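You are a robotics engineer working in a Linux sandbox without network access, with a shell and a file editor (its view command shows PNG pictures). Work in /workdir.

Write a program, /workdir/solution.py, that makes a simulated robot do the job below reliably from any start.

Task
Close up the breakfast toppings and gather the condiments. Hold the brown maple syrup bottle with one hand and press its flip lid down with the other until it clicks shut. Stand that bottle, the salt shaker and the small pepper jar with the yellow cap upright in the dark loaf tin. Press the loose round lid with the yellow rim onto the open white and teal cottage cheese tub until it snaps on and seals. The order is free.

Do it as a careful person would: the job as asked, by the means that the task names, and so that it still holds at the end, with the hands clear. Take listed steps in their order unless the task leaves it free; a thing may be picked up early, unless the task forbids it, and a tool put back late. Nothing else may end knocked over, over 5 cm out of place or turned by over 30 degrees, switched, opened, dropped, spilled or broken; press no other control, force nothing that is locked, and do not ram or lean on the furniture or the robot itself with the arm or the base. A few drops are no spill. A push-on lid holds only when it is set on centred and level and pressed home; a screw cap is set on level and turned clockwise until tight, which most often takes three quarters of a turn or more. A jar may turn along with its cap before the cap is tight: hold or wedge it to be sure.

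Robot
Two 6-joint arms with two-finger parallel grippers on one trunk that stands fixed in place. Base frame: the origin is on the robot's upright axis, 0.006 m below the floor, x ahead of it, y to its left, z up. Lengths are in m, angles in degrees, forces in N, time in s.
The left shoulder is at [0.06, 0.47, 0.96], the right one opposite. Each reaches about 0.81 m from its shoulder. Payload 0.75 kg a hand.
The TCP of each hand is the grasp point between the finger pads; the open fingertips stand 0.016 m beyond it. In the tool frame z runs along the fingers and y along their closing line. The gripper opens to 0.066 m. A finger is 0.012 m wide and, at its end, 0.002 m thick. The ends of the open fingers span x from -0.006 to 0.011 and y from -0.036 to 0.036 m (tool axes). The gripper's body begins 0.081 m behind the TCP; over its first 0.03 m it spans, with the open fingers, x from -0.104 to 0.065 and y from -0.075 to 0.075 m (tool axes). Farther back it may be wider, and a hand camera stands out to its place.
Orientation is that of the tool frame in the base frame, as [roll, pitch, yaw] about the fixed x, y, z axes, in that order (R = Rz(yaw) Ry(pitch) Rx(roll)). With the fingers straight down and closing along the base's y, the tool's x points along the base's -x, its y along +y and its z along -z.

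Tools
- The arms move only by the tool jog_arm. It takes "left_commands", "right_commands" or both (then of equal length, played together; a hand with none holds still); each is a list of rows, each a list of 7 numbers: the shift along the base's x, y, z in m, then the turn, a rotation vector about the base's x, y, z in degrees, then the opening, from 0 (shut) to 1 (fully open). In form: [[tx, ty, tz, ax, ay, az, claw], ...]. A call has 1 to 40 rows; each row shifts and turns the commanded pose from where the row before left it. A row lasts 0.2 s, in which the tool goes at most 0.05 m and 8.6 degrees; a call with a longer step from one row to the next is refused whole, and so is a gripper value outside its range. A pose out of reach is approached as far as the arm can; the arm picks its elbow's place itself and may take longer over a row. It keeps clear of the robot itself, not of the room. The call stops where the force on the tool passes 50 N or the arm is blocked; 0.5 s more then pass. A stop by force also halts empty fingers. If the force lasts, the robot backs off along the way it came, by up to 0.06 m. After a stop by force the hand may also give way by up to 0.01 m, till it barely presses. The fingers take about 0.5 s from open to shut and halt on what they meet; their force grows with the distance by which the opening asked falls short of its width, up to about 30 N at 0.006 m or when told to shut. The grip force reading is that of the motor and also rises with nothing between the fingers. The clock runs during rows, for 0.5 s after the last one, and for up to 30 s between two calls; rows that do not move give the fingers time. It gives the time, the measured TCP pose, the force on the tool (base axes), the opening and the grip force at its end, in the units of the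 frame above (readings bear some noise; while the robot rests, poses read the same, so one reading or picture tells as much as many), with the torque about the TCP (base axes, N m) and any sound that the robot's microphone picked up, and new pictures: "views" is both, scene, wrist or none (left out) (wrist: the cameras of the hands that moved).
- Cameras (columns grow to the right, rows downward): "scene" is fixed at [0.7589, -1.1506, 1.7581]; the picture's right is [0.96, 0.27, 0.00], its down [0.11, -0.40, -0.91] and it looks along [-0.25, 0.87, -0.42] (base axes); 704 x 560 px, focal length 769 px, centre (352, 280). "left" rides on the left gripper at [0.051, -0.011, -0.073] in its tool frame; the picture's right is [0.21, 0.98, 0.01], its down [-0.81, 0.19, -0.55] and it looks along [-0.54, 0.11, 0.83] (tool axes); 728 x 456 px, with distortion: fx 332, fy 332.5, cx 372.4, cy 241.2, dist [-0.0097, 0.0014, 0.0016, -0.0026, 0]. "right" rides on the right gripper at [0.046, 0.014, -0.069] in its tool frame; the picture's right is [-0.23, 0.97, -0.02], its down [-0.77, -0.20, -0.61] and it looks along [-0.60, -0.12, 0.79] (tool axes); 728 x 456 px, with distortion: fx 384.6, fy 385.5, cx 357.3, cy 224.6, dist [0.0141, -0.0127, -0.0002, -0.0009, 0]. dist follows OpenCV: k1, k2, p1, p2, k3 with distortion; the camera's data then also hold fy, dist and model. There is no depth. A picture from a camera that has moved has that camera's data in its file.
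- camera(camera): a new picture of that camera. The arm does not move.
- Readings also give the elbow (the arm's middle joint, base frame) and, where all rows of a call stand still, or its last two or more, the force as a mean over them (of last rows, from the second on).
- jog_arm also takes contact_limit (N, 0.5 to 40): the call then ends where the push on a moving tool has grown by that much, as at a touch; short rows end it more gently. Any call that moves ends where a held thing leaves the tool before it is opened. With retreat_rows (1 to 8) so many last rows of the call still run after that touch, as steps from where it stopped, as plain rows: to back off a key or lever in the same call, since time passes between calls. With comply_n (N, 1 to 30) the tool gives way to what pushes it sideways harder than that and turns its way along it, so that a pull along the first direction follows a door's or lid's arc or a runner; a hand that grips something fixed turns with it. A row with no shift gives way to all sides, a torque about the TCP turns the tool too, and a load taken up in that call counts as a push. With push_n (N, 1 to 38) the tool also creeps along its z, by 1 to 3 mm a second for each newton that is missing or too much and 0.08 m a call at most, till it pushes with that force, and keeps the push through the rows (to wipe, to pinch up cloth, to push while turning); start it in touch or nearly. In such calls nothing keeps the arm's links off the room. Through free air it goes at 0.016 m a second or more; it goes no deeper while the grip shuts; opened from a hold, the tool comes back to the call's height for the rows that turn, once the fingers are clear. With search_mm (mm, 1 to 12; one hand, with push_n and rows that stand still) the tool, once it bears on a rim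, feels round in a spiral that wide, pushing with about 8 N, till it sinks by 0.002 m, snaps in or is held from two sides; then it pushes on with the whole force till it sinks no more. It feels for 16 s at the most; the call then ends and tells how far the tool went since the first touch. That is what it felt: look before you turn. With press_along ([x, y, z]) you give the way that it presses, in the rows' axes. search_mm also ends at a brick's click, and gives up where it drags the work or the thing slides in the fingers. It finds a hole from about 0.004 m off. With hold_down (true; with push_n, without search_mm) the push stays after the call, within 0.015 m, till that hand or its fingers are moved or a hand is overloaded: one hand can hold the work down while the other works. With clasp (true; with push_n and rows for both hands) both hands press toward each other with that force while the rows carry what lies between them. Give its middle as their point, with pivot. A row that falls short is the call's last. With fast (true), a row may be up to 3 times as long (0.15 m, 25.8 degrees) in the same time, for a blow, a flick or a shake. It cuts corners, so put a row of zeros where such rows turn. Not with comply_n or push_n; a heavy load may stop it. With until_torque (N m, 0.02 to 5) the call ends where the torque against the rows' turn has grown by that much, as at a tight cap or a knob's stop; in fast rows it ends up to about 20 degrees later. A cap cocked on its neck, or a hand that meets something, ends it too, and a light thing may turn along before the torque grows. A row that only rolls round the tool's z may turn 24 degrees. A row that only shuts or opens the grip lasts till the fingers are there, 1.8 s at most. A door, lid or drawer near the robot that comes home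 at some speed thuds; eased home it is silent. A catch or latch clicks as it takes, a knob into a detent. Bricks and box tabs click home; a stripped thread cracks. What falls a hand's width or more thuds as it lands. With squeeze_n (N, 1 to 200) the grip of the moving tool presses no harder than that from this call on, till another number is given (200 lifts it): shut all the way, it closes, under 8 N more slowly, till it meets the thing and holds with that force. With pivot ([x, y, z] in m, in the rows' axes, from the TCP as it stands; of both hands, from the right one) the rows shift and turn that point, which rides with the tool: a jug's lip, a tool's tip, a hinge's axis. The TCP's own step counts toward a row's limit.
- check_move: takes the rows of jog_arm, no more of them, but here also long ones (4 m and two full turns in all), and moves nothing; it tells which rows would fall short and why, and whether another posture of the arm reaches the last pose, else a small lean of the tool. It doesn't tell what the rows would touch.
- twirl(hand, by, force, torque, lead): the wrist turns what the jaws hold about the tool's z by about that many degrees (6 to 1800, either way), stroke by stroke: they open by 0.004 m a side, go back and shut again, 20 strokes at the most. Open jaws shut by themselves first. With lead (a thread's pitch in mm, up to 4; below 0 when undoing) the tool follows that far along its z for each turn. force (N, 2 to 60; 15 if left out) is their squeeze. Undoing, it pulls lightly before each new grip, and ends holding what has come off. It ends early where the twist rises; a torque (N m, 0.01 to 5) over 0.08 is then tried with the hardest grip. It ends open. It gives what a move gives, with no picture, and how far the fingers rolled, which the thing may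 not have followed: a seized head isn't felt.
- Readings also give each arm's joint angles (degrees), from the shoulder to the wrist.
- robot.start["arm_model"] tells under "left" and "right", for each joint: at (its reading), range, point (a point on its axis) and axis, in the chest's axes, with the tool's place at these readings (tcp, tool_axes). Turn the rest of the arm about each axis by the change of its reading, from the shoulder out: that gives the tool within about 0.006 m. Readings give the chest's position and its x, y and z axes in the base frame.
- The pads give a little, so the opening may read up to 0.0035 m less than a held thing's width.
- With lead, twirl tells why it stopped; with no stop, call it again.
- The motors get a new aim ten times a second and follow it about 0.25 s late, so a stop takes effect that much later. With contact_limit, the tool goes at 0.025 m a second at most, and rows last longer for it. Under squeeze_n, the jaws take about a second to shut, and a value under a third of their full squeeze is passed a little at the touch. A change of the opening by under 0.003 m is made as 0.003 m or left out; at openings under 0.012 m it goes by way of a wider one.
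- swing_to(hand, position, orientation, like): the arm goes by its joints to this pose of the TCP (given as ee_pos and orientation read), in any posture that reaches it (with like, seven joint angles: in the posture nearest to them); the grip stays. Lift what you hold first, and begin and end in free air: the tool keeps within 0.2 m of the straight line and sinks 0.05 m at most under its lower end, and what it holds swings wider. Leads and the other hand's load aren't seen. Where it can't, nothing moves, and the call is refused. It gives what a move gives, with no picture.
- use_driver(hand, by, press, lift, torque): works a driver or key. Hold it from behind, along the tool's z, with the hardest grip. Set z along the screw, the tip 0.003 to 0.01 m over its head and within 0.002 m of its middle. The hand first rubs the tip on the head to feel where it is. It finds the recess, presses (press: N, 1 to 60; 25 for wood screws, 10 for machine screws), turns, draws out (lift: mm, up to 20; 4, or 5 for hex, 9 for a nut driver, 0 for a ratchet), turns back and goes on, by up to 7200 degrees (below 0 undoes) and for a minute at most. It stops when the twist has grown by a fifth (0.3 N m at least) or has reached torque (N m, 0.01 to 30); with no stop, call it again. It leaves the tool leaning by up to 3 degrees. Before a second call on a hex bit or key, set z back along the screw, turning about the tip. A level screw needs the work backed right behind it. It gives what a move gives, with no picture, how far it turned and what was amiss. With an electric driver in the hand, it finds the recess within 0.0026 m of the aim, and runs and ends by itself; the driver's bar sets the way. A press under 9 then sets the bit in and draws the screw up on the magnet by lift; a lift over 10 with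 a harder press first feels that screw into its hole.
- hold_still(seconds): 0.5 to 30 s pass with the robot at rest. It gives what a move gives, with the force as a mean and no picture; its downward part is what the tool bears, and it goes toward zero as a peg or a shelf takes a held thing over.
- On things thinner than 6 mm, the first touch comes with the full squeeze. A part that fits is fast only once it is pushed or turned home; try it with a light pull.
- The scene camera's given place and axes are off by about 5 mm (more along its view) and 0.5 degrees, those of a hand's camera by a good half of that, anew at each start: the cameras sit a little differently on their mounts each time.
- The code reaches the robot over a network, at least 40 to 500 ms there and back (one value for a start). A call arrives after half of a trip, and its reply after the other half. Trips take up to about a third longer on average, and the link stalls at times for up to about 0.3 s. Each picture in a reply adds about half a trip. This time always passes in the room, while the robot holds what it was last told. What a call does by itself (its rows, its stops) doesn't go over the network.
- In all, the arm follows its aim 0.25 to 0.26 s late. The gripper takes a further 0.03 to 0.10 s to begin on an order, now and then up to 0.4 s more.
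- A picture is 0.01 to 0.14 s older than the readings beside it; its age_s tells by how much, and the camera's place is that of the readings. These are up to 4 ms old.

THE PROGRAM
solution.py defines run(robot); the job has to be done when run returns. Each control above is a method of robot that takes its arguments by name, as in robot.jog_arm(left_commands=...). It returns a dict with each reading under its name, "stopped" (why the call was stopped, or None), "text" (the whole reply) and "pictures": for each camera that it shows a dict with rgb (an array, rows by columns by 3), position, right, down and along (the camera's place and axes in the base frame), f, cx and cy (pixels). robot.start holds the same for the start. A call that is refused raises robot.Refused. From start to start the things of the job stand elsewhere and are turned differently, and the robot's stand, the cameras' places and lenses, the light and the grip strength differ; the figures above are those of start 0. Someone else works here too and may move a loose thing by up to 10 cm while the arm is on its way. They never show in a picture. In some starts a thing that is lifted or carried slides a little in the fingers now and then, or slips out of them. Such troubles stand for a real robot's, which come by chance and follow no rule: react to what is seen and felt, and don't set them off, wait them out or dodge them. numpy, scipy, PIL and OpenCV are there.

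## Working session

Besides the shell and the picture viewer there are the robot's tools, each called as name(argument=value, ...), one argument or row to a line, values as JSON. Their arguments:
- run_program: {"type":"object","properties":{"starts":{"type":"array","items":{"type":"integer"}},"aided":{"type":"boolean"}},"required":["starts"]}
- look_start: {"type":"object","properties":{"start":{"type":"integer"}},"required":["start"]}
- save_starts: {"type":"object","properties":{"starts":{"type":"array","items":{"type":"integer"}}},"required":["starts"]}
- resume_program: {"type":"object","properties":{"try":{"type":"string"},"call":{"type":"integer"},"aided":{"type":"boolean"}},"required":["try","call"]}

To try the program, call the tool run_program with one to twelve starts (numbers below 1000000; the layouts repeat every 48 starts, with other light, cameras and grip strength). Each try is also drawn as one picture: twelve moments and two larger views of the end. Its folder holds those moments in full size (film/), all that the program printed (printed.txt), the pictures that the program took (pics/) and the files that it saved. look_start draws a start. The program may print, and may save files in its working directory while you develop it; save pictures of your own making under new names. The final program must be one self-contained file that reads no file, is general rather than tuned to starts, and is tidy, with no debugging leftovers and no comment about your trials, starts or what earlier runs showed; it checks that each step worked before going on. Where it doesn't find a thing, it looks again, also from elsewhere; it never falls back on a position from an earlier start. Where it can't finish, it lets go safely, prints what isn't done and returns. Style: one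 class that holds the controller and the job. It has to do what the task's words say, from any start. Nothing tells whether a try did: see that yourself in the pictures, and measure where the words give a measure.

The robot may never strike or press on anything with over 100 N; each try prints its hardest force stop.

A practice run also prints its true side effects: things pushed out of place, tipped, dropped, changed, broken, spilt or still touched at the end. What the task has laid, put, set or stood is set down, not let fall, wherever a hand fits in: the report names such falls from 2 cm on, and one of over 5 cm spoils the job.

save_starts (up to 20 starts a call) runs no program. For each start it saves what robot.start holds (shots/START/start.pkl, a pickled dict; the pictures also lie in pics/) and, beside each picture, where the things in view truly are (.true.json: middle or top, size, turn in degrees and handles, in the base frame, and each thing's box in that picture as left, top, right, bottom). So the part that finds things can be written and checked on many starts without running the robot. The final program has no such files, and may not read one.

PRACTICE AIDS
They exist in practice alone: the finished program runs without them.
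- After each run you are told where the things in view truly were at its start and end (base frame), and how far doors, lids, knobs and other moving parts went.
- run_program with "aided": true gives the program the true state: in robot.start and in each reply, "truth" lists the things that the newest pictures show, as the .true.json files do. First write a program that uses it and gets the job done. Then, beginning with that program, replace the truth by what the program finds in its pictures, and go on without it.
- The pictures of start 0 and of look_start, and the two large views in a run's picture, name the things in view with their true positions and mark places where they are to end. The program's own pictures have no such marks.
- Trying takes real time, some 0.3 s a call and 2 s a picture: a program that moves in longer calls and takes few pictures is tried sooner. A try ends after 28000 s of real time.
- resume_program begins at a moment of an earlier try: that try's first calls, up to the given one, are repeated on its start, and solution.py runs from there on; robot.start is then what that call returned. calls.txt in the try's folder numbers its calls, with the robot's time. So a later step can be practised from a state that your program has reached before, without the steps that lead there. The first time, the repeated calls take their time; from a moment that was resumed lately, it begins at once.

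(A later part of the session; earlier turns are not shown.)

```bash
cd /workdir/dev && cat parts/80_lid.py
```

```text
#CONSTANTS

# The lid is too wide for the fingers. It is slid over the counter's edge by OVERHANG and pinched there,
# with the lower finger BITE deep under it.
OVERHANG, BITE = 0.024, 0.018

# How wide the fingers are spread to shove a thing.
FORK = {"lid": OPENING, "tub": 0.045}
#FUNCTIONS

def fork_reach(thing, roll):
    """How far behind the middle of a round thing the spread fingertips are when they touch its foot."""
    radius = thing.size[0] * SHAPES[thing.name][0][1] / 1000
    return np.sqrt(radius**2 - FORK[thing.name]**2 / 4) + 0.0055 + 0.0025 * np.cos(roll)


def shoving_steps(contact, back, way, axes, opening):
    """Steps that set the fingertips down on the side `back` of a point and lead them some way beyond it."""
    start, end = contact + 0.012 * back, contact - way * back
    return [(tip - FINGERTIP * axes[:, 2], axes, opening)
            for tip in (start + 0.07 * UP, start + 0.02 * UP, *np.linspace(start, end, 4) + 0.002 * UP)]


def sliding_steps(thing, back, way, lean, roll):
    return shoving_steps(thing.position + fork_reach(thing, roll) * back, back, way,
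                         tool_axes(bearing(back), lean, roll), FORK[thing.name])


def clasping_steps(lid, fork, yaw):
    """Steps for both hands: the `fork` spreads its fingers behind the lid, on the side `yaw`, and the
    other hand brings its lower fingertip up against it."""
    back, axes = heading(yaw), tool_axes(yaw, 40 * DEG, 90 * DEG * SIDE[fork])
    contact = lid.position - lid.size[0] * SIZES["lid"][0] * back + OPENING / 2 * np.sign(axes[2, 1]) * axes[:, 1]
    return {fork: sliding_steps(lid, back, 0.002, -18 * DEG, 0.0), OTHER[fork]: shoving_steps(contact, -back, 0.001, axes, OPENING)}


def lower_tip_step(tip, axes, opening):
    """The tool's position, axes and opening that put the lower fingertip at a point."""
    return tip - FINGERTIP * axes[:, 2] + opening / 2 * np.sign(axes[2, 1]) * axes[:, 1], axes, opening


def tilt_step(lid, far_edge, yaw, lean, roll, tilt, slack):
    """The step that has the lid's near edge between the fingers while it is tilted about its far edge."""
    radius, _, height = lid.size[0] * np.array(SIZES["lid"])
    axes, slant = tool_axes(yaw, lean * DEG, roll), (90 - lean - tilt) * DEG
    edge = far_edge + 2 * radius * (np.sin(tilt * DEG) * UP - np.cos(tilt * DEG) * heading(yaw))
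    return lower_tip_step(edge + BITE * axes[:, 2], axes, min((height + BITE * np.sin(slant)) / np.cos(slant) + slack, OPENING))


def pinch_steps(lid, yaw, lean, roll):
    """Steps that reach under the lid's overhanging edge, tilt it up and pinch it."""
    far_edge = lid.position + lid.size[0] * SIZES["lid"][0] * heading(yaw)
    position, axes, opening = tilt_step(lid, far_edge - 0.005 * heading(yaw), yaw, lean, roll, 0, 0.012)
    steps = [(position - back * axes[:, 2], axes, opening) for back in (0.06, 0.03, 0)]
    return steps + [tilt_step(lid, far_edge, yaw, min(lean + tilt / 2, 45), roll, tilt, -0.002)
                    for tilt in (0, 10, 20, 30, 40, 45)]


def laying_steps(lid, tub, yaw, roll):
    """Steps that hook the lid over the tub's far rim, lower it and draw the finger out from under it."""
    radius, ahead, top = lid.size[0] * SIZES["lid"][0], heading(yaw), tub_top(tub)
    far_edge = top + (radius + 0.004) * ahead - 0.005 * UP
    steps = [tilt_step(lid, far_edge + shift, yaw, 70, roll, tilt, slack) for shift, tilt, slack in (
        (0.04 * UP, 30, 0), (0, 30, 0), (-0.003 * ahead, 24, 0.002), (-0.003 * ahead, 16, 0.004), (-0.002 * ahead, 10, 0.008))]
    return steps + [lower_tip_step(top + (inset - radius) * ahead + rise * UP, tool_axes(yaw, lean * DEG, roll), 0.09 - lean / 1000)
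                    for lean, inset, rise in ((64, 0.012, 0.005), (60, 0.003, 0.004), (52, -0.002, 0.003),
                                              (42, -0.006, 0.002), (38, -0.02, 0.002))]

#BODY

    # ---------------------------------------------------------------- the tub's lid

    def steps_cost(self, hand, steps, touch, scale=0.008):
        path = self.trace(hand, (step[:2] for step in steps))
        if path is None:
            return np.inf
        return strain(path).max() + self.crowding(hand, path, [step[2] for step in steps], touch=touch, scale=scale).max()

    def take_steps(self, hand, steps, tolerance=None):
        for position, axes, self.opening[hand] in steps:
            self.line(hand, position, axes, 0.008, tolerance)

    def cheapest(self, options, touch):
        """The best of some options, each made of a cost of its own, a hand and its steps."""
        best = (np.inf, None, None)
        for cost, hand, steps in sorted(options, key=first):
            if cost < best[0]:
                best = min(best, (cost + self.steps_cost(hand, steps, touch), hand, steps), key=first)
        return best

    def touch_lid(self, spots, way):
        """Lead the shut fingertips to the lid and on by some way. A spot is a cost, a point and a side."""
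        lid, options = self.things["lid"], []
        for (cost, point, side), hand, lean, turn, roll in product(spots, HANDS, range(0, 61, 10), (-30, 0, 30), (-90, 0, 90)):
            axes = tool_axes(bearing(point - SHOULDER[hand][0]) + turn * DEG, lean * DEG, roll * DEG)
            contact, balls = point + 0.04 * side - FINGERTIP * axes[:, 2], self.hand_balls(hand, 0)
            for _ in range(4):
                contact = contact - (distance_to(lid, contact + balls[:, :3] @ axes.T) - balls[:, 3]).min() * side
            stops = contact + np.array([0.012 * side + 0.04 * UP, 0.012 * side, -way * side])
            cost += (lean / 35)**2 + abs(turn) / 200 + abs(roll) / 600 + (axes[:2, 2] @ side[:2] / 0.35)**4
            options.append((cost, hand, [(stop, axes, 0.0) for stop in stops]))
        _, hand, steps = self.cheapest(options, ["lid", "tub"])
        steps = self.hover("lid", hand, steps)
        self.set_fingers(hand, 0)
        self.take_steps(hand, steps[:1], 0.002)
        self.take_steps(hand, steps[1:], None if side[2] else 0.003)
        return hand

    def hover(self, name, hand, steps):
        """Go to the first of some steps on a thing, and give the others as they fit it from there."""
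        require(hand, f"the {name} is out of reach")
        thing = self.things[name]
        self.park(OTHER[hand])
        self.opening[hand] = 0 if self.load[hand] else OPENING
        self.go(hand, self.trace(hand, [steps[0][:2]])[0])
        shift = self.confirm(name, hand).position - thing.position
        return [(position + shift, axes, opening) for position, axes, opening in steps[1:]]

    def plan_slide(self, thing, shift):
        return self.cheapest([((lean / 45)**2, hand, sliding_steps(thing, -unit(shift), np.linalg.norm(shift), lean * DEG, roll))
                              for hand, lean, roll in product(HANDS, range(-40, 41, 10), (0, np.pi))], ["counter", thing.name])

    def sliding_cost(self, thing, shift):
        points = skin(thing) + np.linspace(0.15, 1, 8)[:, None, None] * shift
        cost = (squeeze(min(distance_to(other, points).min() for other in self.things.values() if other.name != thing.name))
                + 3 * (on_map(self.clutter_gaps[0.04], points) < 0).any())
        return 2 + cost + self.plan_slide(thing, shift)[0] if cost < 6 else np.inf

    def plan_laying(self, lid, hand, roll):
        options = []
        for yaw in np.arange(-120, 121, 10) * DEG:
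            steps = laying_steps(lid, self.things["tub"], yaw, roll)
            options.append((self.steps_cost(hand, steps, ["tub"]), steps))
        return min(options, key=first)

    def plan_pinch(self):
        """Where at the edge, by which hand and how the lid is best pinched."""
        lid, tub = self.things.pop("lid"), self.things["tub"]
        overhang = self.edge + lid.size[0] * SIZES["lid"][0] - lid.position @ self.inward
        spots = [(0, lid)] if OVERHANG - 0.005 < overhang < OVERHANG + 0.012 else []
        for aside in np.arange(-0.21, 0.22, 0.03):
            shift = (overhang - OVERHANG) * self.inward + aside * np.cross(UP, self.inward)
            spots.append((6 * abs(aside) + self.sliding_cost(lid, shift), moved(lid, shift)))
        best = (np.inf, None, None, None)
        for hand, roll in product(HANDS, (-90 * DEG, 90 * DEG)):
            laying = self.plan_laying(lid, hand, -roll if lid.upturned else roll)[0]
            for (cost, spot), turn, lean in product(spots, (0, -15, 15), (45, 38, 31, 25)):
                cost += laying + abs(turn) / 30 + ((45 - lean) / 12)**2
                if cost < best[0]:
                    stance = (bearing(self.inward) + turn * DEG, lean, roll)
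                    cost += self.steps_cost(hand, pinch_steps(spot, *stance), ["counter"])
                    best = min(best, (cost, hand, spot, stance), key=first)
        self.things["lid"] = lid
        return best

    def slide(self, goal):
        """Shove the lid or the tub over the counter with both fingertips."""
        shift = goal.position - self.things[goal.name].position
        _, hand, steps = self.plan_slide(self.things[goal.name], shift)
        steps = self.hover(goal.name, hand, steps)
        self.touch_down(hand, steps)
        self.push(hand, 1, steps[-1][0] - 0.004 * unit(shift))
        self.push(hand, 1, steps[-1][0] - 0.002 * unit(shift))
        self.line(hand, self.pose(hand)[0] + 0.05 * UP - 0.012 * unit(shift))
        self.things[goal.name] = goal
        self.locate(goal.name, hand)

    def touch_down(self, hand, steps):
        self.take_steps(hand, steps[:1], 0.003)
        self.take_steps(hand, steps[1:2])
        self.push(hand, 1, rest=6)

    def plan_clasp(self, name):
        """Where the lid or the tub is to be for both hands to reach it, and from which bearing they do."""
        known, thing, best = self.things, self.things[name], (np.inf, None, None)
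        fork = nearer_hand(known["tub"].position)
        shifts = [way * heading(angle * DEG) for way, angle in product((0.04, 0.08, 0.12, 0.17, 0.23), range(0, 360, 20))]
        for shift in [np.zeros(3), *shifts]:
            spot, own = moved(thing, shift) if shift.any() else thing, 10 * np.linalg.norm(shift)
            if own + 2 < best[0] and (spot is thing or spot.position @ self.inward > self.edge + 0.05):
                lid = changed(known["lid"], position=spot.position if name == "lid" else tub_top(spot))
                self.things = {**known, name: spot}
                cost, yaw = min((own + sum(self.steps_cost(hand, steps[::2], ["counter", name])
                                           for hand, steps in clasping_steps(lid, fork, yaw).items()), yaw)
                                for yaw in SIDE[fork] * 90 * DEG + np.arange(-40, 41, 10) * DEG)
                self.things = known
                if cost < best[0]:
                    best = min(best, (cost + (0 if spot is thing else self.sliding_cost(thing, shift)), spot, yaw), key=first)
        return best

    def clasped_at(self, fork):
        """Where the lid is against the spread fingertips, and on which side they are."""
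        position, axes = self.pose(fork)
        yaw = bearing(np.cross(axes[:, 1], UP))
        return position + FINGERTIP * axes[:, 2] - fork_reach(self.things["lid"], 0.0) * heading(yaw) - 0.001 * UP, yaw

    def step_clasp(self, fork, holds, goal, yaw):
        """Move the clasped lid a little. `holds` are the hands' poses round it.

        Their distance is left as the pushing finger has made it: a harder clasp would buckle the soft arms.
        """
        pusher, (centre, old_yaw) = OTHER[fork], self.clasped_at(fork)
        position, axes = self.pose(pusher)
        give = np.array([(position - centre) @ heading(old_yaw) - holds[pusher][0][0], 0,
                         (self.reading[pusher + "_width"] - OPENING) / 2 * abs(axes[2, 1])])
        paths = {hand: self.straight_path(hand, self.posture(hand), goal + rot_z(yaw) @ (place + give * (hand == pusher)),
                                          rot_z(yaw) @ stance, step=1) for hand, (place, stance) in holds.items()}
        require(all(paths.values()) and self.follow(paths, rest=1), "the clasp was stopped")
        self.things["lid"] = changed(self.things["lid"], position=goal)

    def lead_clasp(self, fork, holds, corners):
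        """Lead the clasped lid round some corners, each a place, a bearing and the length of the steps to it."""
        for goal, yaw, step in corners:
            here, there = np.r_[self.clasped_at(fork)], np.r_[goal, yaw]
            for stage in np.linspace(here, there, 2 + int(np.linalg.norm((there - here) * [1, 1, 1, 0.15]) / step))[1:]:
                self.step_clasp(fork, holds, stage[:3], stage[3])

    def clasp_lid(self, yaw, tub_yaw):
        """Clasp the lid lightly between the fingertips of both hands and set it level on the tub."""
        top = tub_top(self.things["tub"])
        fork = nearer_hand(top)
        for hand, steps in clasping_steps(self.things["lid"], fork, yaw).items():
            self.opening[hand] = OPENING
            self.go(hand, self.trace(hand, [steps[0][:2]])[0])
        for hand, steps in clasping_steps(self.confirm("lid", fork), fork, yaw).items():
            self.touch_down(hand, steps[1:])
            self.push(hand, 1, steps[-1][0])
        start = self.clasped_at(fork)[0]
        holds = {hand: (rot_z(-yaw) @ (self.pose(hand)[0] - start), rot_z(-yaw) @ self.pose(hand)[1]) for hand in HANDS}
        lead, lifted = partial(self.lead_clasp, fork, holds), (np.r_[start[:2], top[2] + 0.025], yaw, 0.012)
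        self.set_fingers(OTHER[fork], 0.02, rest=12, squeeze_n=2.5)
        arrived = (self.attempt(lead, [(start + 0.01 * UP, yaw, 0.003), lifted, (top + 0.025 * UP, tub_yaw, 0.01)])
                   and self.attempt(self.confirm, "lid", fork))
        self.attempt(lead, [(top - 0.004 * UP, tub_yaw, 0.004)] if arrived else [lifted, (start, yaw, 0.008)])
        self.heard = ""
        self.set_fingers(OTHER[fork], OPENING, squeeze_n=200)
        for hand, side in ((OTHER[fork], -0.03), (fork, 0.03)):
            self.line(hand, self.pose(hand)[0] + side * heading(self.clasped_at(fork)[1]) + 0.01 * UP, step=0.006)
        require(arrived, "the lid did not get to the tub")

    def lay_lid(self):
        """Bring the lid a stage nearer to lying on the tub, with one hand where there is room for that."""
        cost, hand, spot, stance = self.plan_pinch()
        spots, lay = [spot], partial(self.pinch_lid, hand, stance)
        if cost > 8 and not self.things["lid"].upturned:
            costs, places, yaws = zip(*map(self.plan_clasp, ("lid", "tub")))
            if sum(costs) < 2 * cost:
                cost, spots, lay = max(costs), places, partial(self.clasp_lid, *yaws)
        require(cost < 20, "there is no room to take the lid")
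        goals = [spot for spot in spots if spot is not self.things[spot.name]]
        if goals:
            self.slide(goals[0])
        else:
            lay()

    def pinch_lid(self, hand, stance):
        """Pinch the lid where it overhangs the edge, and lay it on the tub."""
        steps = self.hover("lid", hand, pinch_steps(self.things["lid"], *stance))
        self.take_steps(hand, steps[:2], 0.0015)
        self.take_steps(hand, steps[2:])
        require(self.set_fingers(hand, 0) > 0.002, "the fingers missed the lid")
        lid = self.things.pop("lid")
        radius, upper = lid.size[0] * SIZES["lid"][0], np.sign(self.pose(hand)[1][2, 1]) * (-1 if lid.upturned else 1)
        self.load[hand] = changed(lid, axes=rotation([-upper * 80 * DEG, 0, 0]), position=np.array([0, -0.012 * upper, radius - 0.006]))
        self.put_back = partial(self.lower_lid, hand, -stance[2] if lid.upturned else stance[2])
        self.line(hand, self.pose(hand)[0] + 0.03 * UP)
        self.put_back()

    def lower_lid(self, hand, roll):
        """Carry the pinched lid to the tub and let it down on the rim."""
        lid = self.load[hand]
        steps = self.hover("tub", hand, self.plan_laying(lid, hand, roll)[1])
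        self.take_steps(hand, [(*steps[0][:2], 0.0)], 0.0015)
        self.load[hand], self.heard = None, ""
        self.things["lid"] = changed(lid, position=tub_top(self.things["tub"]) - 0.004 * UP, axes=np.eye(3), upturned=False)
        self.take_steps(hand, steps[1:], 0.002)

    def inspect_lid(self):
        """Measure how the lid lies on the tub."""
        lid = self.things["lid"]
        views = self.look_at(lid.position, 0.2, 3)
        lid = self.search_near(lid, views, 0.03)
        lid = self.refine(lid, [view for view in views if view.camera in HANDS], [0.003] * 3, (0.08, 0.08, 0), np.geomspace(0.004, 0.0007, 16))
        require(lid.fit > 0.7 * lid.usual, "the lid is not on the tub")
        self.things["lid"] = lid
        return lid

    def seal_tub(self):
        """Nudge the lid until it has dropped over the rim, press it home, and see that it is level."""
        lid, tub = self.inspect_lid(), self.things["tub"]
        if tilt(lid) > 2.5 * DEG:
            radius, low_side = lid.size[0] * SIZES["lid"][0], bearing(lid.axes[:, 2])
            spots = []
            for swing in np.arange(-75, 76, 25) * DEG:
                side = heading(low_side + swing)
                spots.append((2 * swing**2, lid.position + radius * side - (radius * side @ lid.axes[:, 2] + 0.002) * UP, side))
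            hand = self.touch_lid(spots, np.clip((lid.position - tub.position) @ heading(low_side), 0.003, 0.008) + 0.002)
            position = self.pose(hand)[0]
            position += 0.012 * heading(bearing(position - lid.position))
            self.line(hand, position)
            self.line(hand, position + 0.04 * UP)
        elif "snap" in self.heard:
            self.placed.add("lid")
        else:
            require(self.press(self.touch_lid([(0, middle(lid), UP)], 0.003)), "the lid did not snap on")
```

```bash
cd /workdir/dev && cat parts/50_plan.py parts/90_job.py
```

```text
#CONSTANTS

# The top of the trunk's platform, its front and its half width.
PLATFORM_TOP, PLATFORM_FRONT, PLATFORM_SIDE = 0.833, 0.18, 0.6

# The tilts at which things that have fallen come to rest: lying, or leaning on something.
FALLEN = {"salt": (93, 60, 30), "jar": (90, 60, 30), "bottle": (90, 65, 45, 25)}
#FUNCTIONS

def outside(*distances):
    """The distance to a box, given the distances beyond its faces along each axis."""
    distances = np.array(distances)
    return np.sqrt((np.maximum(distances, 0)**2).sum(0)) + np.minimum(distances.max(0), 0)


def distance_to(thing, points):
    x, y, z = np.moveaxis((points - thing.position) @ thing.axes / thing.size, -1, 0)
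    length, width, height = SIZES[thing.name]
    if thing.name == "tin":
        wall = outside(np.abs(x) - length + 0.03, np.abs(y) - width + 0.03) - 0.03
        inner = np.interp(z, (0.005, height), (0.024, 0.009))
        return thing.size[0] * outside(np.maximum(wall, -inner - wall), z - height)
    if thing.name == "bottle":
        length, width = (np.interp(z, (0.108, 0.157), (half, 0.02)) for half in (length, width))
    distance = thing.size[0] * outside(np.hypot(np.maximum(np.abs(x) - length + width, 0), y) - width,
                                       np.abs(z - height / 2) - height / 2)
    if thing.name == "bottle" and thing.flap > 0:
        centre, axes = flap_pose(thing, thing.flap)
        x, y, z = np.moveaxis((points - centre) @ axes, -1, 0)
        return np.minimum(distance, outside(np.hypot(x, y) - 0.022, np.abs(z) - 0.005))
    return distance


def skin(thing):
    """Points spread over a thing."""
    return thing.position + mesh(thing)[0][:, ::5].reshape(-1, 3) * thing.size @ thing.axes.T


def carried(thing, pose):
    """A thing that is given in the tool frame, in the base frame."""
    return changed(thing, position=pose[0] + pose[1] @ thing.position, axes=pose[1] @ thing.axes)


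def in_tool(thing, pose):
    return changed(thing, position=(thing.position - pose[0]) @ pose[1], axes=pose[1].T @ thing.axes)


def nearer_hand(point):
    return "left" if point[1] > 0 else "right"


def strain(path):
    """A cost for postures near the joints' limits or with a straight wrist."""
    low = np.where(np.arange(6) == 4, 22 * DEG, JOINT_LOW)
    return 2 * np.exp(-np.minimum(path - low, JOINT_HIGH - path) / DEG / [5, 5, 10, 5, 7, 5]).sum(-1)


def squeeze(gap, scale=0.008):
    """A cost for passing close to something."""
    return 4 * np.exp(np.minimum(-gap / scale, 20))

#INIT
        self.load = dict.fromkeys(HANDS)
        self.clutter_gaps = {}
        self.doubts = set()
#BODY

    # ---------------------------------------------------------------- planning moves

    def map_obstacles(self):
        """Keep the distances to what stands on the counter besides the things of the job."""
        grid = level_grid(MAP_LOW, MAP_HIGH, CELL, self.counter)
        foreign = grid @ self.inward > self.edge + 0.015
        for thing in self.things.values():
            foreign &= ~ndimage.binary_fill_holes(distance_to(thing, grid) < 0.035)
        for low, high in ((0.02, 0.04), (0.05, 0.07), (0.08, CLUTTER_HEIGHT)):
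            taken = ndimage.binary_opening(foreign & (self.clutter > low), np.ones((5, 5)))
            self.clutter_gaps[high] = np.float32(CELL * ndimage.distance_transform_edt(~taken) - 0.015)

    def crowding(self, hand, path, opening, load=None, touch=(), other=None, scale=0.008):
        """For each posture, a cost for how near the arm and its load come to anything.

        The fingers may meet what `touch` names. `other` holds the balls of the other arm.
        """
        balls = np.array([self.arm_balls(hand, q, width)[:-4] for q, width in zip(path, np.broadcast_to(opening, len(path)))])
        if load:
            points = np.array([skin(carried(load, forward(self.shoulder[hand], q))) for q in path])
            balls = np.concatenate([balls, np.pad(points, ((0, 0), (0, 0), (0, 1)))], 1)
        points, radii = balls[..., :3], balls[..., 3]
        x, y, z = np.moveaxis(points, -1, 0)
        gaps = {name: distance_to(thing, points) for name, thing in self.things.items()}
        gaps["counter"] = outside(self.edge - points @ self.inward, z - self.counter)
        gaps["platform"] = outside(x - PLATFORM_FRONT, np.abs(y) - PLATFORM_SIDE, z - PLATFORM_TOP)
        gaps["head"] = np.hypot(x + 0.19, y) - 0.1
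        if other is not None:
            gaps["arm"] = (cdist(other[:, :3], points.reshape(-1, 3)) - other[:, 3:]).min(0).reshape(x.shape)
        for name in set(touch) & set(gaps):
            gaps[name][:, :2 * len(FINGER)] = 1
        clutter = np.min([outside(on_map(layer, points), z - self.counter - height)
                          for height, layer in self.clutter_gaps.items()], 0)
        return (squeeze((np.min(list(gaps.values()), 0) - radii).min(1), scale)
                + np.clip(2 - (clutter - radii).min(1) / 0.01, 0, 4))

    def trace(self, hand, poses):
        """The postures for a row of tool poses, or None unless the arm passes smoothly through them."""
        path = []
        for position, axes in poses:
            q = inverse(self.shoulder[hand], position, axes)
            if q is None or q[4] < 15 * DEG or (path and np.abs(q - path[-1]).max() > 50 * DEG):
                return None
            path.append(q)

    def balls(self, hand):
        return self.arm_balls(hand, self.posture(hand), self.reading[hand + "_width"])

    def way_cost(self, hand, path):
        """The cost of a free move: its length, its nearness to things, a load that tilts or leaves the counter."""
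        load, path = self.load[hand], np.array(path)
        cost = self.crowding(hand, path, max(self.opening[hand], self.reading[hand + "_width"]), load,
                             other=self.balls(OTHER[hand]), scale=0.012)
        cost = cost + 10 * np.maximum(cost - 3, 0) + 0.2 * strain(path)
        if load:
            positions, frames = map(np.array, zip(*(forward(self.shoulder[hand], q) for q in path)))
            cost += np.interp(positions @ self.inward - self.edge, (-0.03, 0.05), (0.4, 0))
            if load.name != "lid":
                cost += (np.linalg.norm(frames @ self.pose(hand)[1][2] - UP, axis=1) / 0.45)**4
        return (cost + 0.05).sum()

    def go(self, hand, goal):
        """Move freely to a posture: up and in as far as needed, across, and down again."""
        start, step = self.posture(hand), 0.025 if self.load[hand] else 0.04
        ends = []
        for q in (start, goal):
            position = forward(self.shoulder[hand], q)[0]
            paths = (self.straight_path(hand, q, position + rise * UP - back * heading(q[0]), step=0.025)
                     for rise, back in product((0, 0.05, 0.1, 0.16, 0.24), (0, 0.07, 0.15)))
            ends.append([(self.way_cost(hand, path), path) for path in paths if path])
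        best, route = np.inf, None
        for (leave, out), (arrive, back) in sorted(product(*ends), key=lambda pair: pair[0][0] + pair[1][0]):
            if leave + arrive < best:
                across = self.joint_path(hand, out[-1], back[-1], step)
                if leave + arrive + 0.05 * len(across) < best:
                    cost = leave + arrive + self.way_cost(hand, across)
                    if cost < best:
                        best, route = cost, out + across + back[::-1] + [goal]
        require(best < 80, "no free way for the arm")
        self.move(hand, route, rest=1)

    def move(self, hand, path, **options):
        """Follow a path to its end. A thing that leaves the fingers stops it only if it is a load."""
        require(path, "a move is out of reach")
        for _ in range(3):
            if self.follow({hand: path}, **options):
                return
            reason = self.reading["stopped"] or "out of reach"
            require(not self.load[hand] and "left the tool" in reason, f"a move fell short: {reason}")
            gaps = np.abs(np.array(path) - self.posture(hand)).max(1)
            if gaps[-1] < 2 * DEG:
                return
            path = path[gaps.argmin():]

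    def line(self, hand, position, axes=None, step=0.015, tolerance=None):
        """Move the tool in a straight line."""
        path = self.straight_path(hand, self.posture(hand), position, axes, step)
        self.move(hand, path, rest=2 if tolerance else 0)
        if tolerance:
            self.settle(hand, path[-1], tolerance)

    def park(self, hand):
        home = inverse(SHOULDER[hand], SHOULDER[hand][0] + [0.22, 0, 0.27], tool_axes(0, 10 * DEG))
        if np.abs(self.posture(hand) - home).max() > 5 * DEG:
            self.go(hand, home)

    # ---------------------------------------------------------------- looking again

    def viewpoints(self, hand, target, distance, count):
        """Postures from which a hand's camera sees a point from different sides, with their costs."""
        options, radial = [], bearing(target - SHOULDER[hand][0])
        sight = unit([0, 0, 0.03] - self.mount[hand])
        for turn, lean, roll, far in self.random.uniform((-1.3, 0, -2.8, 0), (1.3, 1.2, 2.8, 1), (400, 4)):
            axes = tool_axes(radial + turn, lean, roll)
            path = self.trace(hand, [(target - axes @ (self.mount[hand] + (distance + 0.4 * far**3) * sight), axes)])
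            if path is not None:
                slant = np.arccos(-(axes @ sight)[2])
                options.append((6 * far**3 + (abs(slant - 0.55) / 0.35)**3, path[0], axes @ sight))
        if not options:
            return []
        costs, postures, sights = map(np.array, zip(*options))
        costs += strain(postures) + self.crowding(hand, postures, OPENING, scale=0.03)**3
        chosen, q = [], self.posture(hand)
        for _ in range(count):
            best = (costs + 0.3 * np.abs(postures - q).max(1)).argmin()
            q = postures[best]
            chosen.append((costs[best], q))
            costs += 3 * np.maximum(1 - np.linalg.norm(sights - sights[best], axis=1) / 0.8, 0)
        return [option for option in chosen if option[0] < 15]

    def look_at(self, target, distance=0.25, count=2, hand=None):
        """Picture a point from several sides."""
        hand = hand or nearer_hand(target)
        views = []
        self.opening[hand] = OPENING
        for _, q in self.viewpoints(hand, target, distance, count):
            self.go(hand, q)
            views += self.take_pictures([hand], scene=not views)
        return views

    def search_near(self, thing, views, radius):
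        """Search for a thing round the place where it is thought to be."""
        grid = level_grid(MAP_LOW, MAP_HIGH, CELL, middle(thing)[2])
        solid = (grid @ self.inward > self.edge) | (np.abs(grid[..., :2]) < (PLATFORM_FRONT, PLATFORM_SIDE)).all(2)
        return self.search(thing, views, solid & (np.linalg.norm(grid - middle(thing), axis=2) < radius))

    def notice(self, views):
        """Follow things that the pictures show to have moved. Tells whether there are any."""
        noticed = False
        for name, thing in self.things.items():
            here = self.fit_resting(thing, views)
            if here.sight > 0.5 and here.fit < 0.6 * thing.usual:
                found = self.search_near(thing, self.unhidden(views, thing), 0.12)
                before = self.judge(found, [view for view in self.views[:3] if view.camera == "scene"])
                if (found.fit > max(0.7 * thing.usual, here.fit + 0.15, before.fit + 0.12)
                        and np.linalg.norm(found.position - thing.position) > 0.008):
                    self.things[name], noticed = found, True
                    self.doubts.add(name)
        return noticed

    def locate(self, name, hand=None):
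        """Find a thing anew from near by. If it is not there, look farther round and for it lying."""
        self.doubts.discard(name)
        thing, views = self.things[name], []
        guesses = [thing]
        for radius, distance, count in ((0.03, 0.24, 2), (0.15, 0.3, 3), (0.33, 0.38, 3)):
            views += self.look_at(middle(thing), distance, count, hand)
            found = max((self.search_near(guess, views, radius) for guess in guesses), key=fit_of)
            if found.fit > (0.6 if self.in_tin(found) else 0.75) * thing.usual:
                if name in FALLEN and tilt(found) > 0.2:
                    found = self.refine(found, views, [0.002] * 3, [0.05] * 3, np.geomspace(0.003, 0.001, 12))
                self.things[name] = self.find_flap(found, views) if found.flap else found
                self.notice(views)
                return
            foot = np.r_[middle(thing)[:2], self.support(name, middle(thing))]
            guesses = [changed(thing, position=foot + thing.size[0] * SIZES[name][1] * np.sin(angle * DEG) * UP
                               - SIZES[name][2] / 2 * np.sin(angle * DEG) * heading(np.pi / 2), axes=rotation([-angle * DEG, 0, 0]))
                       for angle in (0, *FALLEN.get(name, ()))]
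            if name == "lid":
                guesses = [changed(guesses[0], upturned=upturned) for upturned in (False, True)]
        raise RuntimeError(f"the {name} is not to be seen")
#CONSTANTS

TASKS = {"salt": "stand the salt shaker in the tin", "jar": "stand the pepper jar in the tin",
         "bottle": "shut the syrup bottle and stand it in the tin", "lid": "seal the tub with its lid"}
#INIT
        self.placed = set()
#BODY

    # ---------------------------------------------------------------- the job

    def take_stock(self):
        """Calibrate the arms and find the counter and all things, looking again where that is needed."""
        self.views = [self.make_view(*item) for item in self.robot.start["pictures"].items()]
        self.raise_hands()
        self.survey(0)
        if abs(bearing(self.inward)) > 15 * DEG:
            self.survey(bearing(self.inward))
        self.find_things()
        for turn in (20, -20):
            if min(map(fit_of, self.things.values())) < 0.3:
                self.survey(0.5 * bearing(self.inward) + turn * DEG)
                self.find_things()
        for name, thing in self.things.items():
            require(thing.fit > 0.25, f"the {name} is not to be seen")
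        self.map_obstacles()
        for hand in HANDS:
            if sum(a.camera == b.camera == hand for a, b, _, _ in self.ties) < 6:
                foot = np.r_[SHOULDER[hand][0][:2], self.counter]
                self.views += self.look_at(foot + (self.edge + 0.1 - foot @ self.inward) * self.inward, 0.3, 7, hand)
                self.calibrate_anew()
                self.things = {name: self.fit_resting(changed(thing, position=np.r_[thing.position[:2], self.counter]), self.views)
                               for name, thing in self.things.items()}

    def attempt(self, step, *arguments):
        """Take a step, and tell whether it went through."""
        try:
            step(*arguments)
        except (RuntimeError, self.robot.Refused) as trouble:
            print("Trouble:", trouble)
            return False
        return True

    def let_go(self, hand):
        """Get a hand empty and clear after a step has gone wrong."""
        self.relax(hand)
        if self.load[hand] and self.put_back and self.set_fingers(hand, 0) > 0.002:
            self.attempt(self.put_back)
        if self.load[hand]:
            thing = carried(self.load[hand], self.pose(hand))
            drop = (skin(thing)[:, 2].min() - self.support(thing.name, middle(thing))) * UP
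            if self.set_fingers(hand, 0) > 0.002:
                path = self.straight_path(hand, self.posture(hand), self.pose(hand)[0] - drop, step=0.005)
                self.follow({hand: path or []}, contact_limit=30)
            self.things[thing.name] = changed(thing, axes=rotation(righting(thing.axes)) @ thing.axes,
                                              position=np.r_[middle(thing)[:2], self.support(thing.name, middle(thing))])
            self.load[hand] = None
        near = self.crowding(hand, [self.posture(hand)], self.opening[hand])[0] > 1
        if (near or self.opening[hand] == 0) and self.reading[hand + "_width"] > 0.002:
            self.release(hand, 0.05)
        elif near:
            position, axes = self.pose(hand)
            self.line(hand, position - 0.05 * axes[:, 2], step=0.01)

    def next_step(self, name):
        """What brings a thing nearer to where the job wants it; None when it is there."""
        thing = self.things[name]
        if name == "lid":
            return None if name in self.placed else self.seal_tub if thing.position[2] > self.counter + 0.07 else self.lay_lid
        if tilt(thing) > 0.2:
            return partial(self.stand_up, name)
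        if thing.flap:
            return self.shut_bottle
        return None if name in self.placed and self.in_tin(thing) else partial(self.carry, name, self.slots(name))

    def work_on(self, name):
        troubles = 0
        for _ in range(24):
            step = partial(self.locate, max(self.doubts)) if self.doubts else self.next_step(name)
            if step is None or troubles == 4:
                return
            if not self.attempt(step):
                troubles += 1
                self.doubts.add(name)
                for hand in sorted(HANDS, key=lambda hand: self.reading[hand + "_width"]):
                    self.attempt(self.let_go, hand)

    def review(self):
        """Look into the tin once more, and doubt what does not stand there as it was put."""
        views = self.look_at(middle(self.things["tin"]), 0.28, 3)
        self.notice(views)
        for name in GRIPS:
            if name in self.placed and self.fit_resting(self.things[name], views).fit < 0.5 * self.things[name].usual:
                self.doubts.add(name)

    def do(self):
        undone = list(TASKS)
        if self.attempt(self.take_stock):
            for _ in range(3):
                for name in undone:
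                    self.work_on(name)
                self.attempt(self.review)
                undone = [name for name in TASKS if name in self.doubts or self.next_step(name)]
                if not undone:
                    break
            for hand in HANDS:
                self.attempt(self.park, hand)
        print("Not done: " + "; ".join(TASKS[name] for name in undone) if undone else "All done.")
```

```bash
cd /workdir/dev && cat parts/60_carry.py parts/70_flap.py
```

```text
#CONSTANTS

# Where things are gripped: the height, the width there, the leans of the tool, and the step between
# the sides from which it may come.
GRIPS = {"jar": ((0.072, 0.046, range(0, 76, 15), 20),), "salt": ((0.068, 0.037, range(0, 76, 15), 20),),
         "bottle": ((0.1, 0.0495, (50, 60, 70, 80), 180), (0.169, 0.04, range(0, 76, 15), 20))}
PAD = 0.009
#FUNCTIONS

def grip_pose(thing, grip, back=0.0, rise=0.0):
    """The tool's pose for a grip on a thing, drawn back along itself or raised."""
    axes = thing.axes @ tool_axes(grip.side, grip.lean, grip.roll)
    point = thing.position + grip.height * thing.size[2] * thing.axes[:, 2]
    return point + rise * UP - (PAD + back) * axes[:, 2], axes


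def righting(axes):
    """The shortest turn that sets some axes upright."""
    across = np.cross(axes[:, 2], UP)
    return across / np.sinc(np.arccos(min(axes[2, 2], 1.0)) / np.pi)


def stand_off(thing, grip):
    """How far the tool has to be drawn back for the fingers to be clear of a thing."""
    length, _, height = SIZES[thing.name]
    return 0.025 + min((height - grip.height) / max(np.cos(grip.lean), 0.1), length / max(np.sin(grip.lean), 0.1))


def pair_cost(pick, place):
    """The cost of two like grips; endless where the wrist would have to roll the long way round."""
    return pick.cost + place.cost if abs(pick.path[0, 5] - place.path[0, 5]) < 160 * DEG else np.inf

#INIT
        self.put_back = None
#BODY

    # ---------------------------------------------------------------- carrying things

    def lift_height(self, thing):
        return SIZES["tin"][2] * thing.size[2] + 0.02 if self.in_tin(thing) else 0.03

    def in_tin(self, thing):
        return self.support(thing.name, middle(thing)) == self.counter + TIN_FLOOR

    def grips(self, thing, hands=HANDS, wanted=None):
        """The usable grips on a thing as it stands. Grips that hold it alike have the same key."""
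        known, self.things = self.things, {**self.things, thing.name: thing}
        found, lift = {}, self.lift_height(thing)
        for hand, (height, width, leans, step), roll in product(hands, GRIPS[thing.name], (0, 180)):
            for lean, side in product(leans, range(0, 360, step)):
                key = (hand, height, lean, roll, side * (thing.name == "bottle"))
                if wanted is not None and key not in wanted:
                    continue
                grip = SimpleNamespace(hand=hand, height=height, width=width * thing.size[0], thing=thing,
                                       side=side * DEG, lean=lean * DEG, roll=roll * DEG)
                path = self.trace(hand, (grip_pose(thing, grip, *offset) for offset in (
                    (0, lift), (0, 0), (stand_off(thing, grip) / 2, 0), (stand_off(thing, grip), 0))))
                if path is not None:
                    grip.path = path
                    grip.cost = (strain(path).max() + 0.3 * (lean / 45 - 0.7)**2
                                 + self.crowding(hand, path, grip.width + 0.018, touch=[thing.name]).max())
                    if grip.cost < (found[key].cost if key in found else 7):
                        found[key] = grip
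        self.things = known
        return found

    def standing_cost(self, thing):
        """A cost for how near a thing would stand to others."""
        points = skin(thing)
        gap = min(distance_to(other, points).min() for other in self.things.values() if other.name != thing.name)
        return squeeze(gap, 0.006 if self.in_tin(thing) else 0.015)

    def free_stands(self, thing, yaws):
        """Poses between the arms in which a thing may be stood for a while, with their costs."""
        along = np.cross(UP, self.inward)
        spots = [(self.edge + depth) * self.inward + side * along + self.counter * UP
                 for depth, side in product((0.055, 0.1, 0.145), np.arange(-0.25, 0.26, 0.05))]
        spots = [(8 * max(np.linalg.norm(spot - SHOULDER[hand][0]) - 0.5 for hand in HANDS), spot) for spot in spots
                 if min(on_map(layer, spot) for layer in self.clutter_gaps.values()) > 0.05]
        spots += [(4, np.array([PLATFORM_FRONT - 0.06, y, PLATFORM_TOP])) for y in (-0.06, 0.06)]
        stands = [(cost, changed(thing, position=spot, axes=rot_z(yaw))) for (cost, spot), yaw in product(spots, yaws)]
        stands = [(cost + 3 * self.standing_cost(stand), stand) for cost, stand in stands if not self.in_tin(stand)]
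        return sorted((option for option in stands if option[0] < 6), key=first)

    def best_carry(self, picks, goals):
        """The cheapest pair of like grips on a thing where it is and at one of its goals."""
        best = (np.inf, None, None)
        for cost, goal in sorted(goals, key=first):
            wanted = {key for key, pick in picks.items() if cost + pick.cost + 0.3 < best[0]}
            for key, place in self.grips(goal, {key[0] for key in wanted}, wanted).items():
                best = min(best, (cost + pair_cost(picks[key], place), picks[key], place), key=first)
        return best

    def plan_carry(self, name, goals):
        """Grips that take a thing to a goal, or else to a stand from which it can go on."""
        thing = self.things[name]
        picks = self.grips(thing)
        best = self.best_carry(picks, goals)
        if best[0] > 6:
            places = {}
            for cost, goal in sorted(goals, key=first)[:24]:
                for key, place in self.grips(goal).items():
                    places[key] = min(places.get(key, np.inf), cost + place.cost)
            floor = 3 + min(places.values(), default=np.inf) + min((pick.cost for pick in picks.values()), default=np.inf)
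            for cost, stand in self.free_stands(thing, np.arange(8 if name == "bottle" else 1) * 45 * DEG)[:40]:
                if floor + cost + 1 < best[0]:
                    grips = self.grips(stand)
                    onward = min((grip.cost + places.get(key, np.inf) for key, grip in grips.items()), default=np.inf)
                    for key in grips.keys() & picks.keys():
                        total = 3 + cost + pair_cost(picks[key], grips[key]) + onward
                        best = min(best, (total, picks[key], grips[key]), key=first)
        require(best[1], f"no grip takes the {name} to its place")
        return best

    def confirm(self, name, hand):
        """Check from close by that nothing was moved, and give the thing as this hand's camera sees it."""
        thing, views = self.things[name], self.take_pictures([hand], scene=True)
        require(not self.notice(views), "something was moved")
        seen = self.fit_resting(thing, [view for view in views if view.camera == hand])
        shift = seen.position - thing.position
        require(seen.sight < 0.4 or seen.fit > 0.4 * thing.usual and np.linalg.norm(shift) < 0.015,
                f"the {name} is not where it was")
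        self.things[name] = moved(thing, np.clip(2 * seen.sight - 0.6, 0, 1) * shift)
        return self.things[name]

    def grasp(self, grip):
        hand, name = grip.hand, grip.thing.name
        self.park(OTHER[hand])
        self.opening[hand] = OPENING
        self.go(hand, grip.path[-1])
        thing = self.confirm(name, hand)
        self.opening[hand] = min(grip.width + 0.02, OPENING)
        self.line(hand, *grip_pose(thing, grip, stand_off(thing, grip) - 0.01), tolerance=0.002)
        self.line(hand, *grip_pose(thing, grip), step=0.01, tolerance=0.0012)
        width = self.set_fingers(hand, 0)
        require(abs(width - grip.width) < 0.009, f"the fingers missed the {name}")

    def release(self, hand, back):
        """Open the fingers a little and draw them back."""
        self.load[hand] = None
        self.set_fingers(hand, self.reading[hand + "_width"] + 0.018)
        position, axes = self.pose(hand)
        self.line(hand, position - back * axes[:, 2], step=0.01)

    def check_load(self, hand):
        """Measure how the carried thing sits in the fingers, in case it has slid."""
        views = self.take_pictures([hand], scene=True)
        load, (position, axes), pads = self.load[hand], self.pose(hand), np.array([0, 0, PAD])
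        require(self.reading[hand + "_width"] > 0.002, f"the {load.name} slipped out")
        require(not self.notice(views), "something was moved")
        views = [changed(view, position=(view.position - position) @ axes, axes=axes.T @ view.axes) for view in views]

        def slide(fit):
            return np.linalg.norm(skin(fit) - skin(load), axis=1).max()

        fits = (self.refine(moved(load, 0, rot_y(turn), pads), views, (0.005, 0.001, 0.005), (0.01, 0.08, 0.01),
                            np.geomspace(0.003, 0.0006, 14), pivot=pads) for turn in (0, 0, -0.35, 0.35))
        best = max(fits, key=lambda fit: fit.fit - 2 * slide(fit))
        if best.fit > max(0.5 * load.usual, self.judge(load, views).fit + 0.05) and slide(best) > 0.005:
            self.load[hand] = best

    def set_down(self, place):
        """Stand the carried thing upright where a grip has it, and see that it stays there."""
        hand, goal = place.hand, place.thing
        self.go(hand, place.path[0])
        self.check_load(hand)
        axes, load = grip_pose(goal, place)[1], self.load[hand]
        axes = rotation(righting(axes @ load.axes)) @ axes
        position = goal.position - axes @ load.position
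        self.line(hand, position + self.lift_height(goal) * UP, axes, tolerance=0.003)
        self.line(hand, position + 0.012 * UP, axes, step=0.012, tolerance=0.002)
        self.line(hand, position - 0.003 * UP, axes, step=0.004)
        self.things[goal.name] = goal
        self.release(hand, stand_off(goal, place))
        self.placed.add(goal.name)
        self.locate(goal.name, hand)

    def pick_up(self, pick):
        self.grasp(pick)
        self.placed.discard(pick.thing.name)
        thing = self.things.pop(pick.thing.name)
        self.load[pick.hand] = in_tool(thing, self.pose(pick.hand))
        return thing

    def carry(self, name, goals):
        """Take a thing one stage towards the best of its goals."""
        _, pick, place = self.plan_carry(name, goals)
        thing = self.pick_up(pick)
        self.put_back = partial(self.set_down, pick)
        self.line(pick.hand, *grip_pose(thing, pick, rise=self.lift_height(thing)), step=0.008)
        self.set_down(place)

    def plan_righting(self, thing):
        """A grip on a fallen thing, and the stages in which it is tipped up over its foot."""
        side, (height, width, _, _) = bearing(-thing.axes[2]), GRIPS[thing.name][-1]
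        pivot = thing.position + thing.size[0] * SIZES[thing.name][1] * thing.axes @ heading(side)
        ways = []
        for swing, x, y in product(range(-180, 181, 45), *[(0, -0.03, 0.03)] * 2):
            stages = [moved(thing, part * np.array([x, y, 0]), rot_z(part**1.5 * swing * DEG) @ rotation(part * righting(thing.axes)), pivot)
                      for part in np.linspace(0, 1, 10)]
            ground = self.support(thing.name, stages[-1].position + 0.035 * heading(np.arange(6.0)))
            if np.ptp(ground) == 0:
                stages[-1].position[2] = ground[0]
                ways.append((max(map(self.standing_cost, stages[5:])) + abs(swing) / 120 + 300 * height * np.hypot(x, y), stages))
        best = (np.inf, None, None)
        for (cost, stages), hand, lean, roll in product(sorted(ways, key=first), HANDS, range(30, 106, 15), (0, 180)):
            if cost < best[0]:
                grip = SimpleNamespace(hand=hand, height=height, width=width * thing.size[0], thing=thing, side=side, lean=lean * DEG, roll=roll * DEG)
                back = stand_off(thing, grip)
                poses = [grip_pose(thing, grip, back), *(grip_pose(stage, grip) for stage in stages), grip_pose(stages[-1], grip, back), grip_pose(stages[-1], grip, rise=self.lift_height(stages[-1]))]
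                cost += self.steps_cost(hand, [(*pose, grip.width + 0.012) for pose in poses], [thing.name])
                if cost < best[0]:
                    best = (cost, changed(grip, path=self.trace(hand, poses)[::-1]), stages)
        require(best[0] < 30, f"the {thing.name} cannot be stood up")
        return best

    def stand_up(self, name):
        _, grip, stages = self.plan_righting(self.things[name])
        self.pick_up(grip)
        self.put_back = None
        for stage in stages[1:]:
            self.line(grip.hand, *grip_pose(stage, grip, rise=0.003), step=0.008)
        self.set_down(changed(grip, thing=stages[-1]))

    def slots(self, name):
        """Poses of a thing in the tin, with costs that fill the tin from its far end."""
        tin, thing = self.things["tin"], self.things[name]
        away = tin.position - SHOULDER[nearer_hand(tin.position)][0]
        axes = tin.axes if away @ tin.axes[:, 0] > 0 else tin.axes @ rot_z(np.pi)
        yaws, sides = (range(0, 360, 20), [0]) if name == "bottle" else ([0], [-0.01, 0, 0.01])
        later = sum(other != name and not self.in_tin(self.things[other]) for other in GRIPS)
        slots = []
        for x, y, yaw in product(np.arange(0.072, 0.058 * later - 0.075, -0.012), sides, yaws):
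            slot = changed(thing, position=tin.position + axes @ (tin.size * [x, y, TIN_FLOOR]), axes=axes @ rot_z(yaw * DEG))
            cost = self.standing_cost(slot)
            if cost < 2:
                slots.append((2 * cost + 30 * (0.072 - x) * (later > 0), slot))
        return sorted(slots, key=first)[:60]
#CONSTANTS

# The way of the fingertips that shuts the flip lid: behind and above its hinge.
SWEEP = ((0.058, 0.045), (0.058, -0.004), (0.036, 0.002), (0.018, 0.018), (0.0, 0.028), (-0.016, 0.026), (-0.026, 0.02),
         (-0.029, 0.014))
#FUNCTIONS

def sweep_poses(bottle, stance):
    axes = bottle.axes @ stance
    return [(bottle.position + bottle.axes @ (HINGE * bottle.size[2] + [0, y * bottle.size[2], z])
             - FINGERTIP * axes[:, 2], axes) for y, z in SWEEP]

#BODY

    # ---------------------------------------------------------------- the bottle's flip lid

    def plan_shutting(self, bottle):
        """The cheapest grip on the bottle with a stance in which the other hand shuts its lid."""
        holds = self.grips(bottle, wanted=set(product(HANDS, *zip(GRIPS["bottle"][0][:1]), GRIPS["bottle"][0][2], (0, 180), (0, 180))))
        holds = sorted(holds.values(), key=lambda grip: grip.cost)
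        known, self.things = self.things, {**self.things, "bottle": bottle}
        best = (np.inf, None, None)
        for hand, turn, lean, roll in product({OTHER[grip.hand] for grip in holds}, range(-45, 46, 15), (35, 45, 55, 65), (0, 180)):
            stance = tool_axes((turn - 90) * DEG, lean * DEG, roll * DEG)
            ramp = np.arctan2(-stance[1, 2], -stance[2, 2]) - roll / 15 * DEG
            path = self.trace(hand, sweep_poses(bottle, stance)) if ramp > bottle.flap - 112 * DEG else None
            if path is not None:
                for hold in holds:
                    cost = hold.cost + strain(path).max() + (turn / 45)**2 + (lean / 50)**4
                    if hold.hand != hand and cost < best[0]:
                        other = self.arm_balls(hold.hand, hold.path[1], hold.width)
                        cost += self.crowding(hand, path, 0, touch=["bottle"], other=other).max()
                        best = min(best, (cost, hold, stance), key=first)
        self.things = known
        return best

    def push(self, hand, force, towards=None, rest=3):
        """Bear down with the fingertips, at rest or on a level way."""
        path = [] if towards is None else self.straight_path(
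            hand, self.posture(hand), np.r_[towards[:2], self.pose(hand)[0][2]], step=0.008)
        self.follow({hand: path or []}, rest, push_n=force, press_along=[0, 0, -1])

    def press(self, hand):
        """Press down ever harder until something clicks, and tell whether it did.

        The arm relaxes before it rises, so that the fingertips drag nothing along.
        """
        for force in (12, 22, 30, 35):
            self.push(hand, force, rest=18)
            clicked = "click" in self.heard or "snap" in self.heard
            if clicked:
                break
        self.push(hand, 12, rest=12)
        self.push(hand, 1, rest=18)
        self.line(hand, self.pose(hand)[0] + 0.04 * UP, tolerance=0.008)
        return clicked

    def shut_bottle(self):
        """Hold the bottle where both hands reach it, swing its lid over and press it until it clicks."""
        bottle = self.things["bottle"]
        cost, hold, stance = self.plan_shutting(bottle)
        if cost > 4:
            goals, least = [], cost - 2
            for own, stand in self.free_stands(bottle, np.arange(-40, 221, 20) * DEG):
                if own < least:
                    goals.append((own + self.plan_shutting(stand)[0], stand))
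                    least = min(least, goals[-1][0])
            if least < cost - 2:
                self.carry("bottle", [(2 * own, stand) for own, stand in goals if own < min(least + 2, cost - 2)])
                return
        require(hold, "the bottle cannot be reached with both hands")
        self.grasp(hold)
        hand = OTHER[hold.hand]
        self.opening[hand] = 0.03
        self.go(hand, self.trace(hand, sweep_poses(bottle, stance))[0])
        bottle = self.confirm("bottle", hand)
        self.set_fingers(hand, 0)
        self.heard = ""
        for position, axes in sweep_poses(bottle, stance)[1:]:
            self.line(hand, position, axes, step=0.006)
        if self.press(hand) or bottle.flap < 4 * DEG:
            self.things["bottle"] = changed(bottle, flap=0)
        self.park(hand)
        self.release(hold.hand, stand_off(bottle, hold))
        require(self.things["bottle"].flap == 0, "the flip lid did not click")
```

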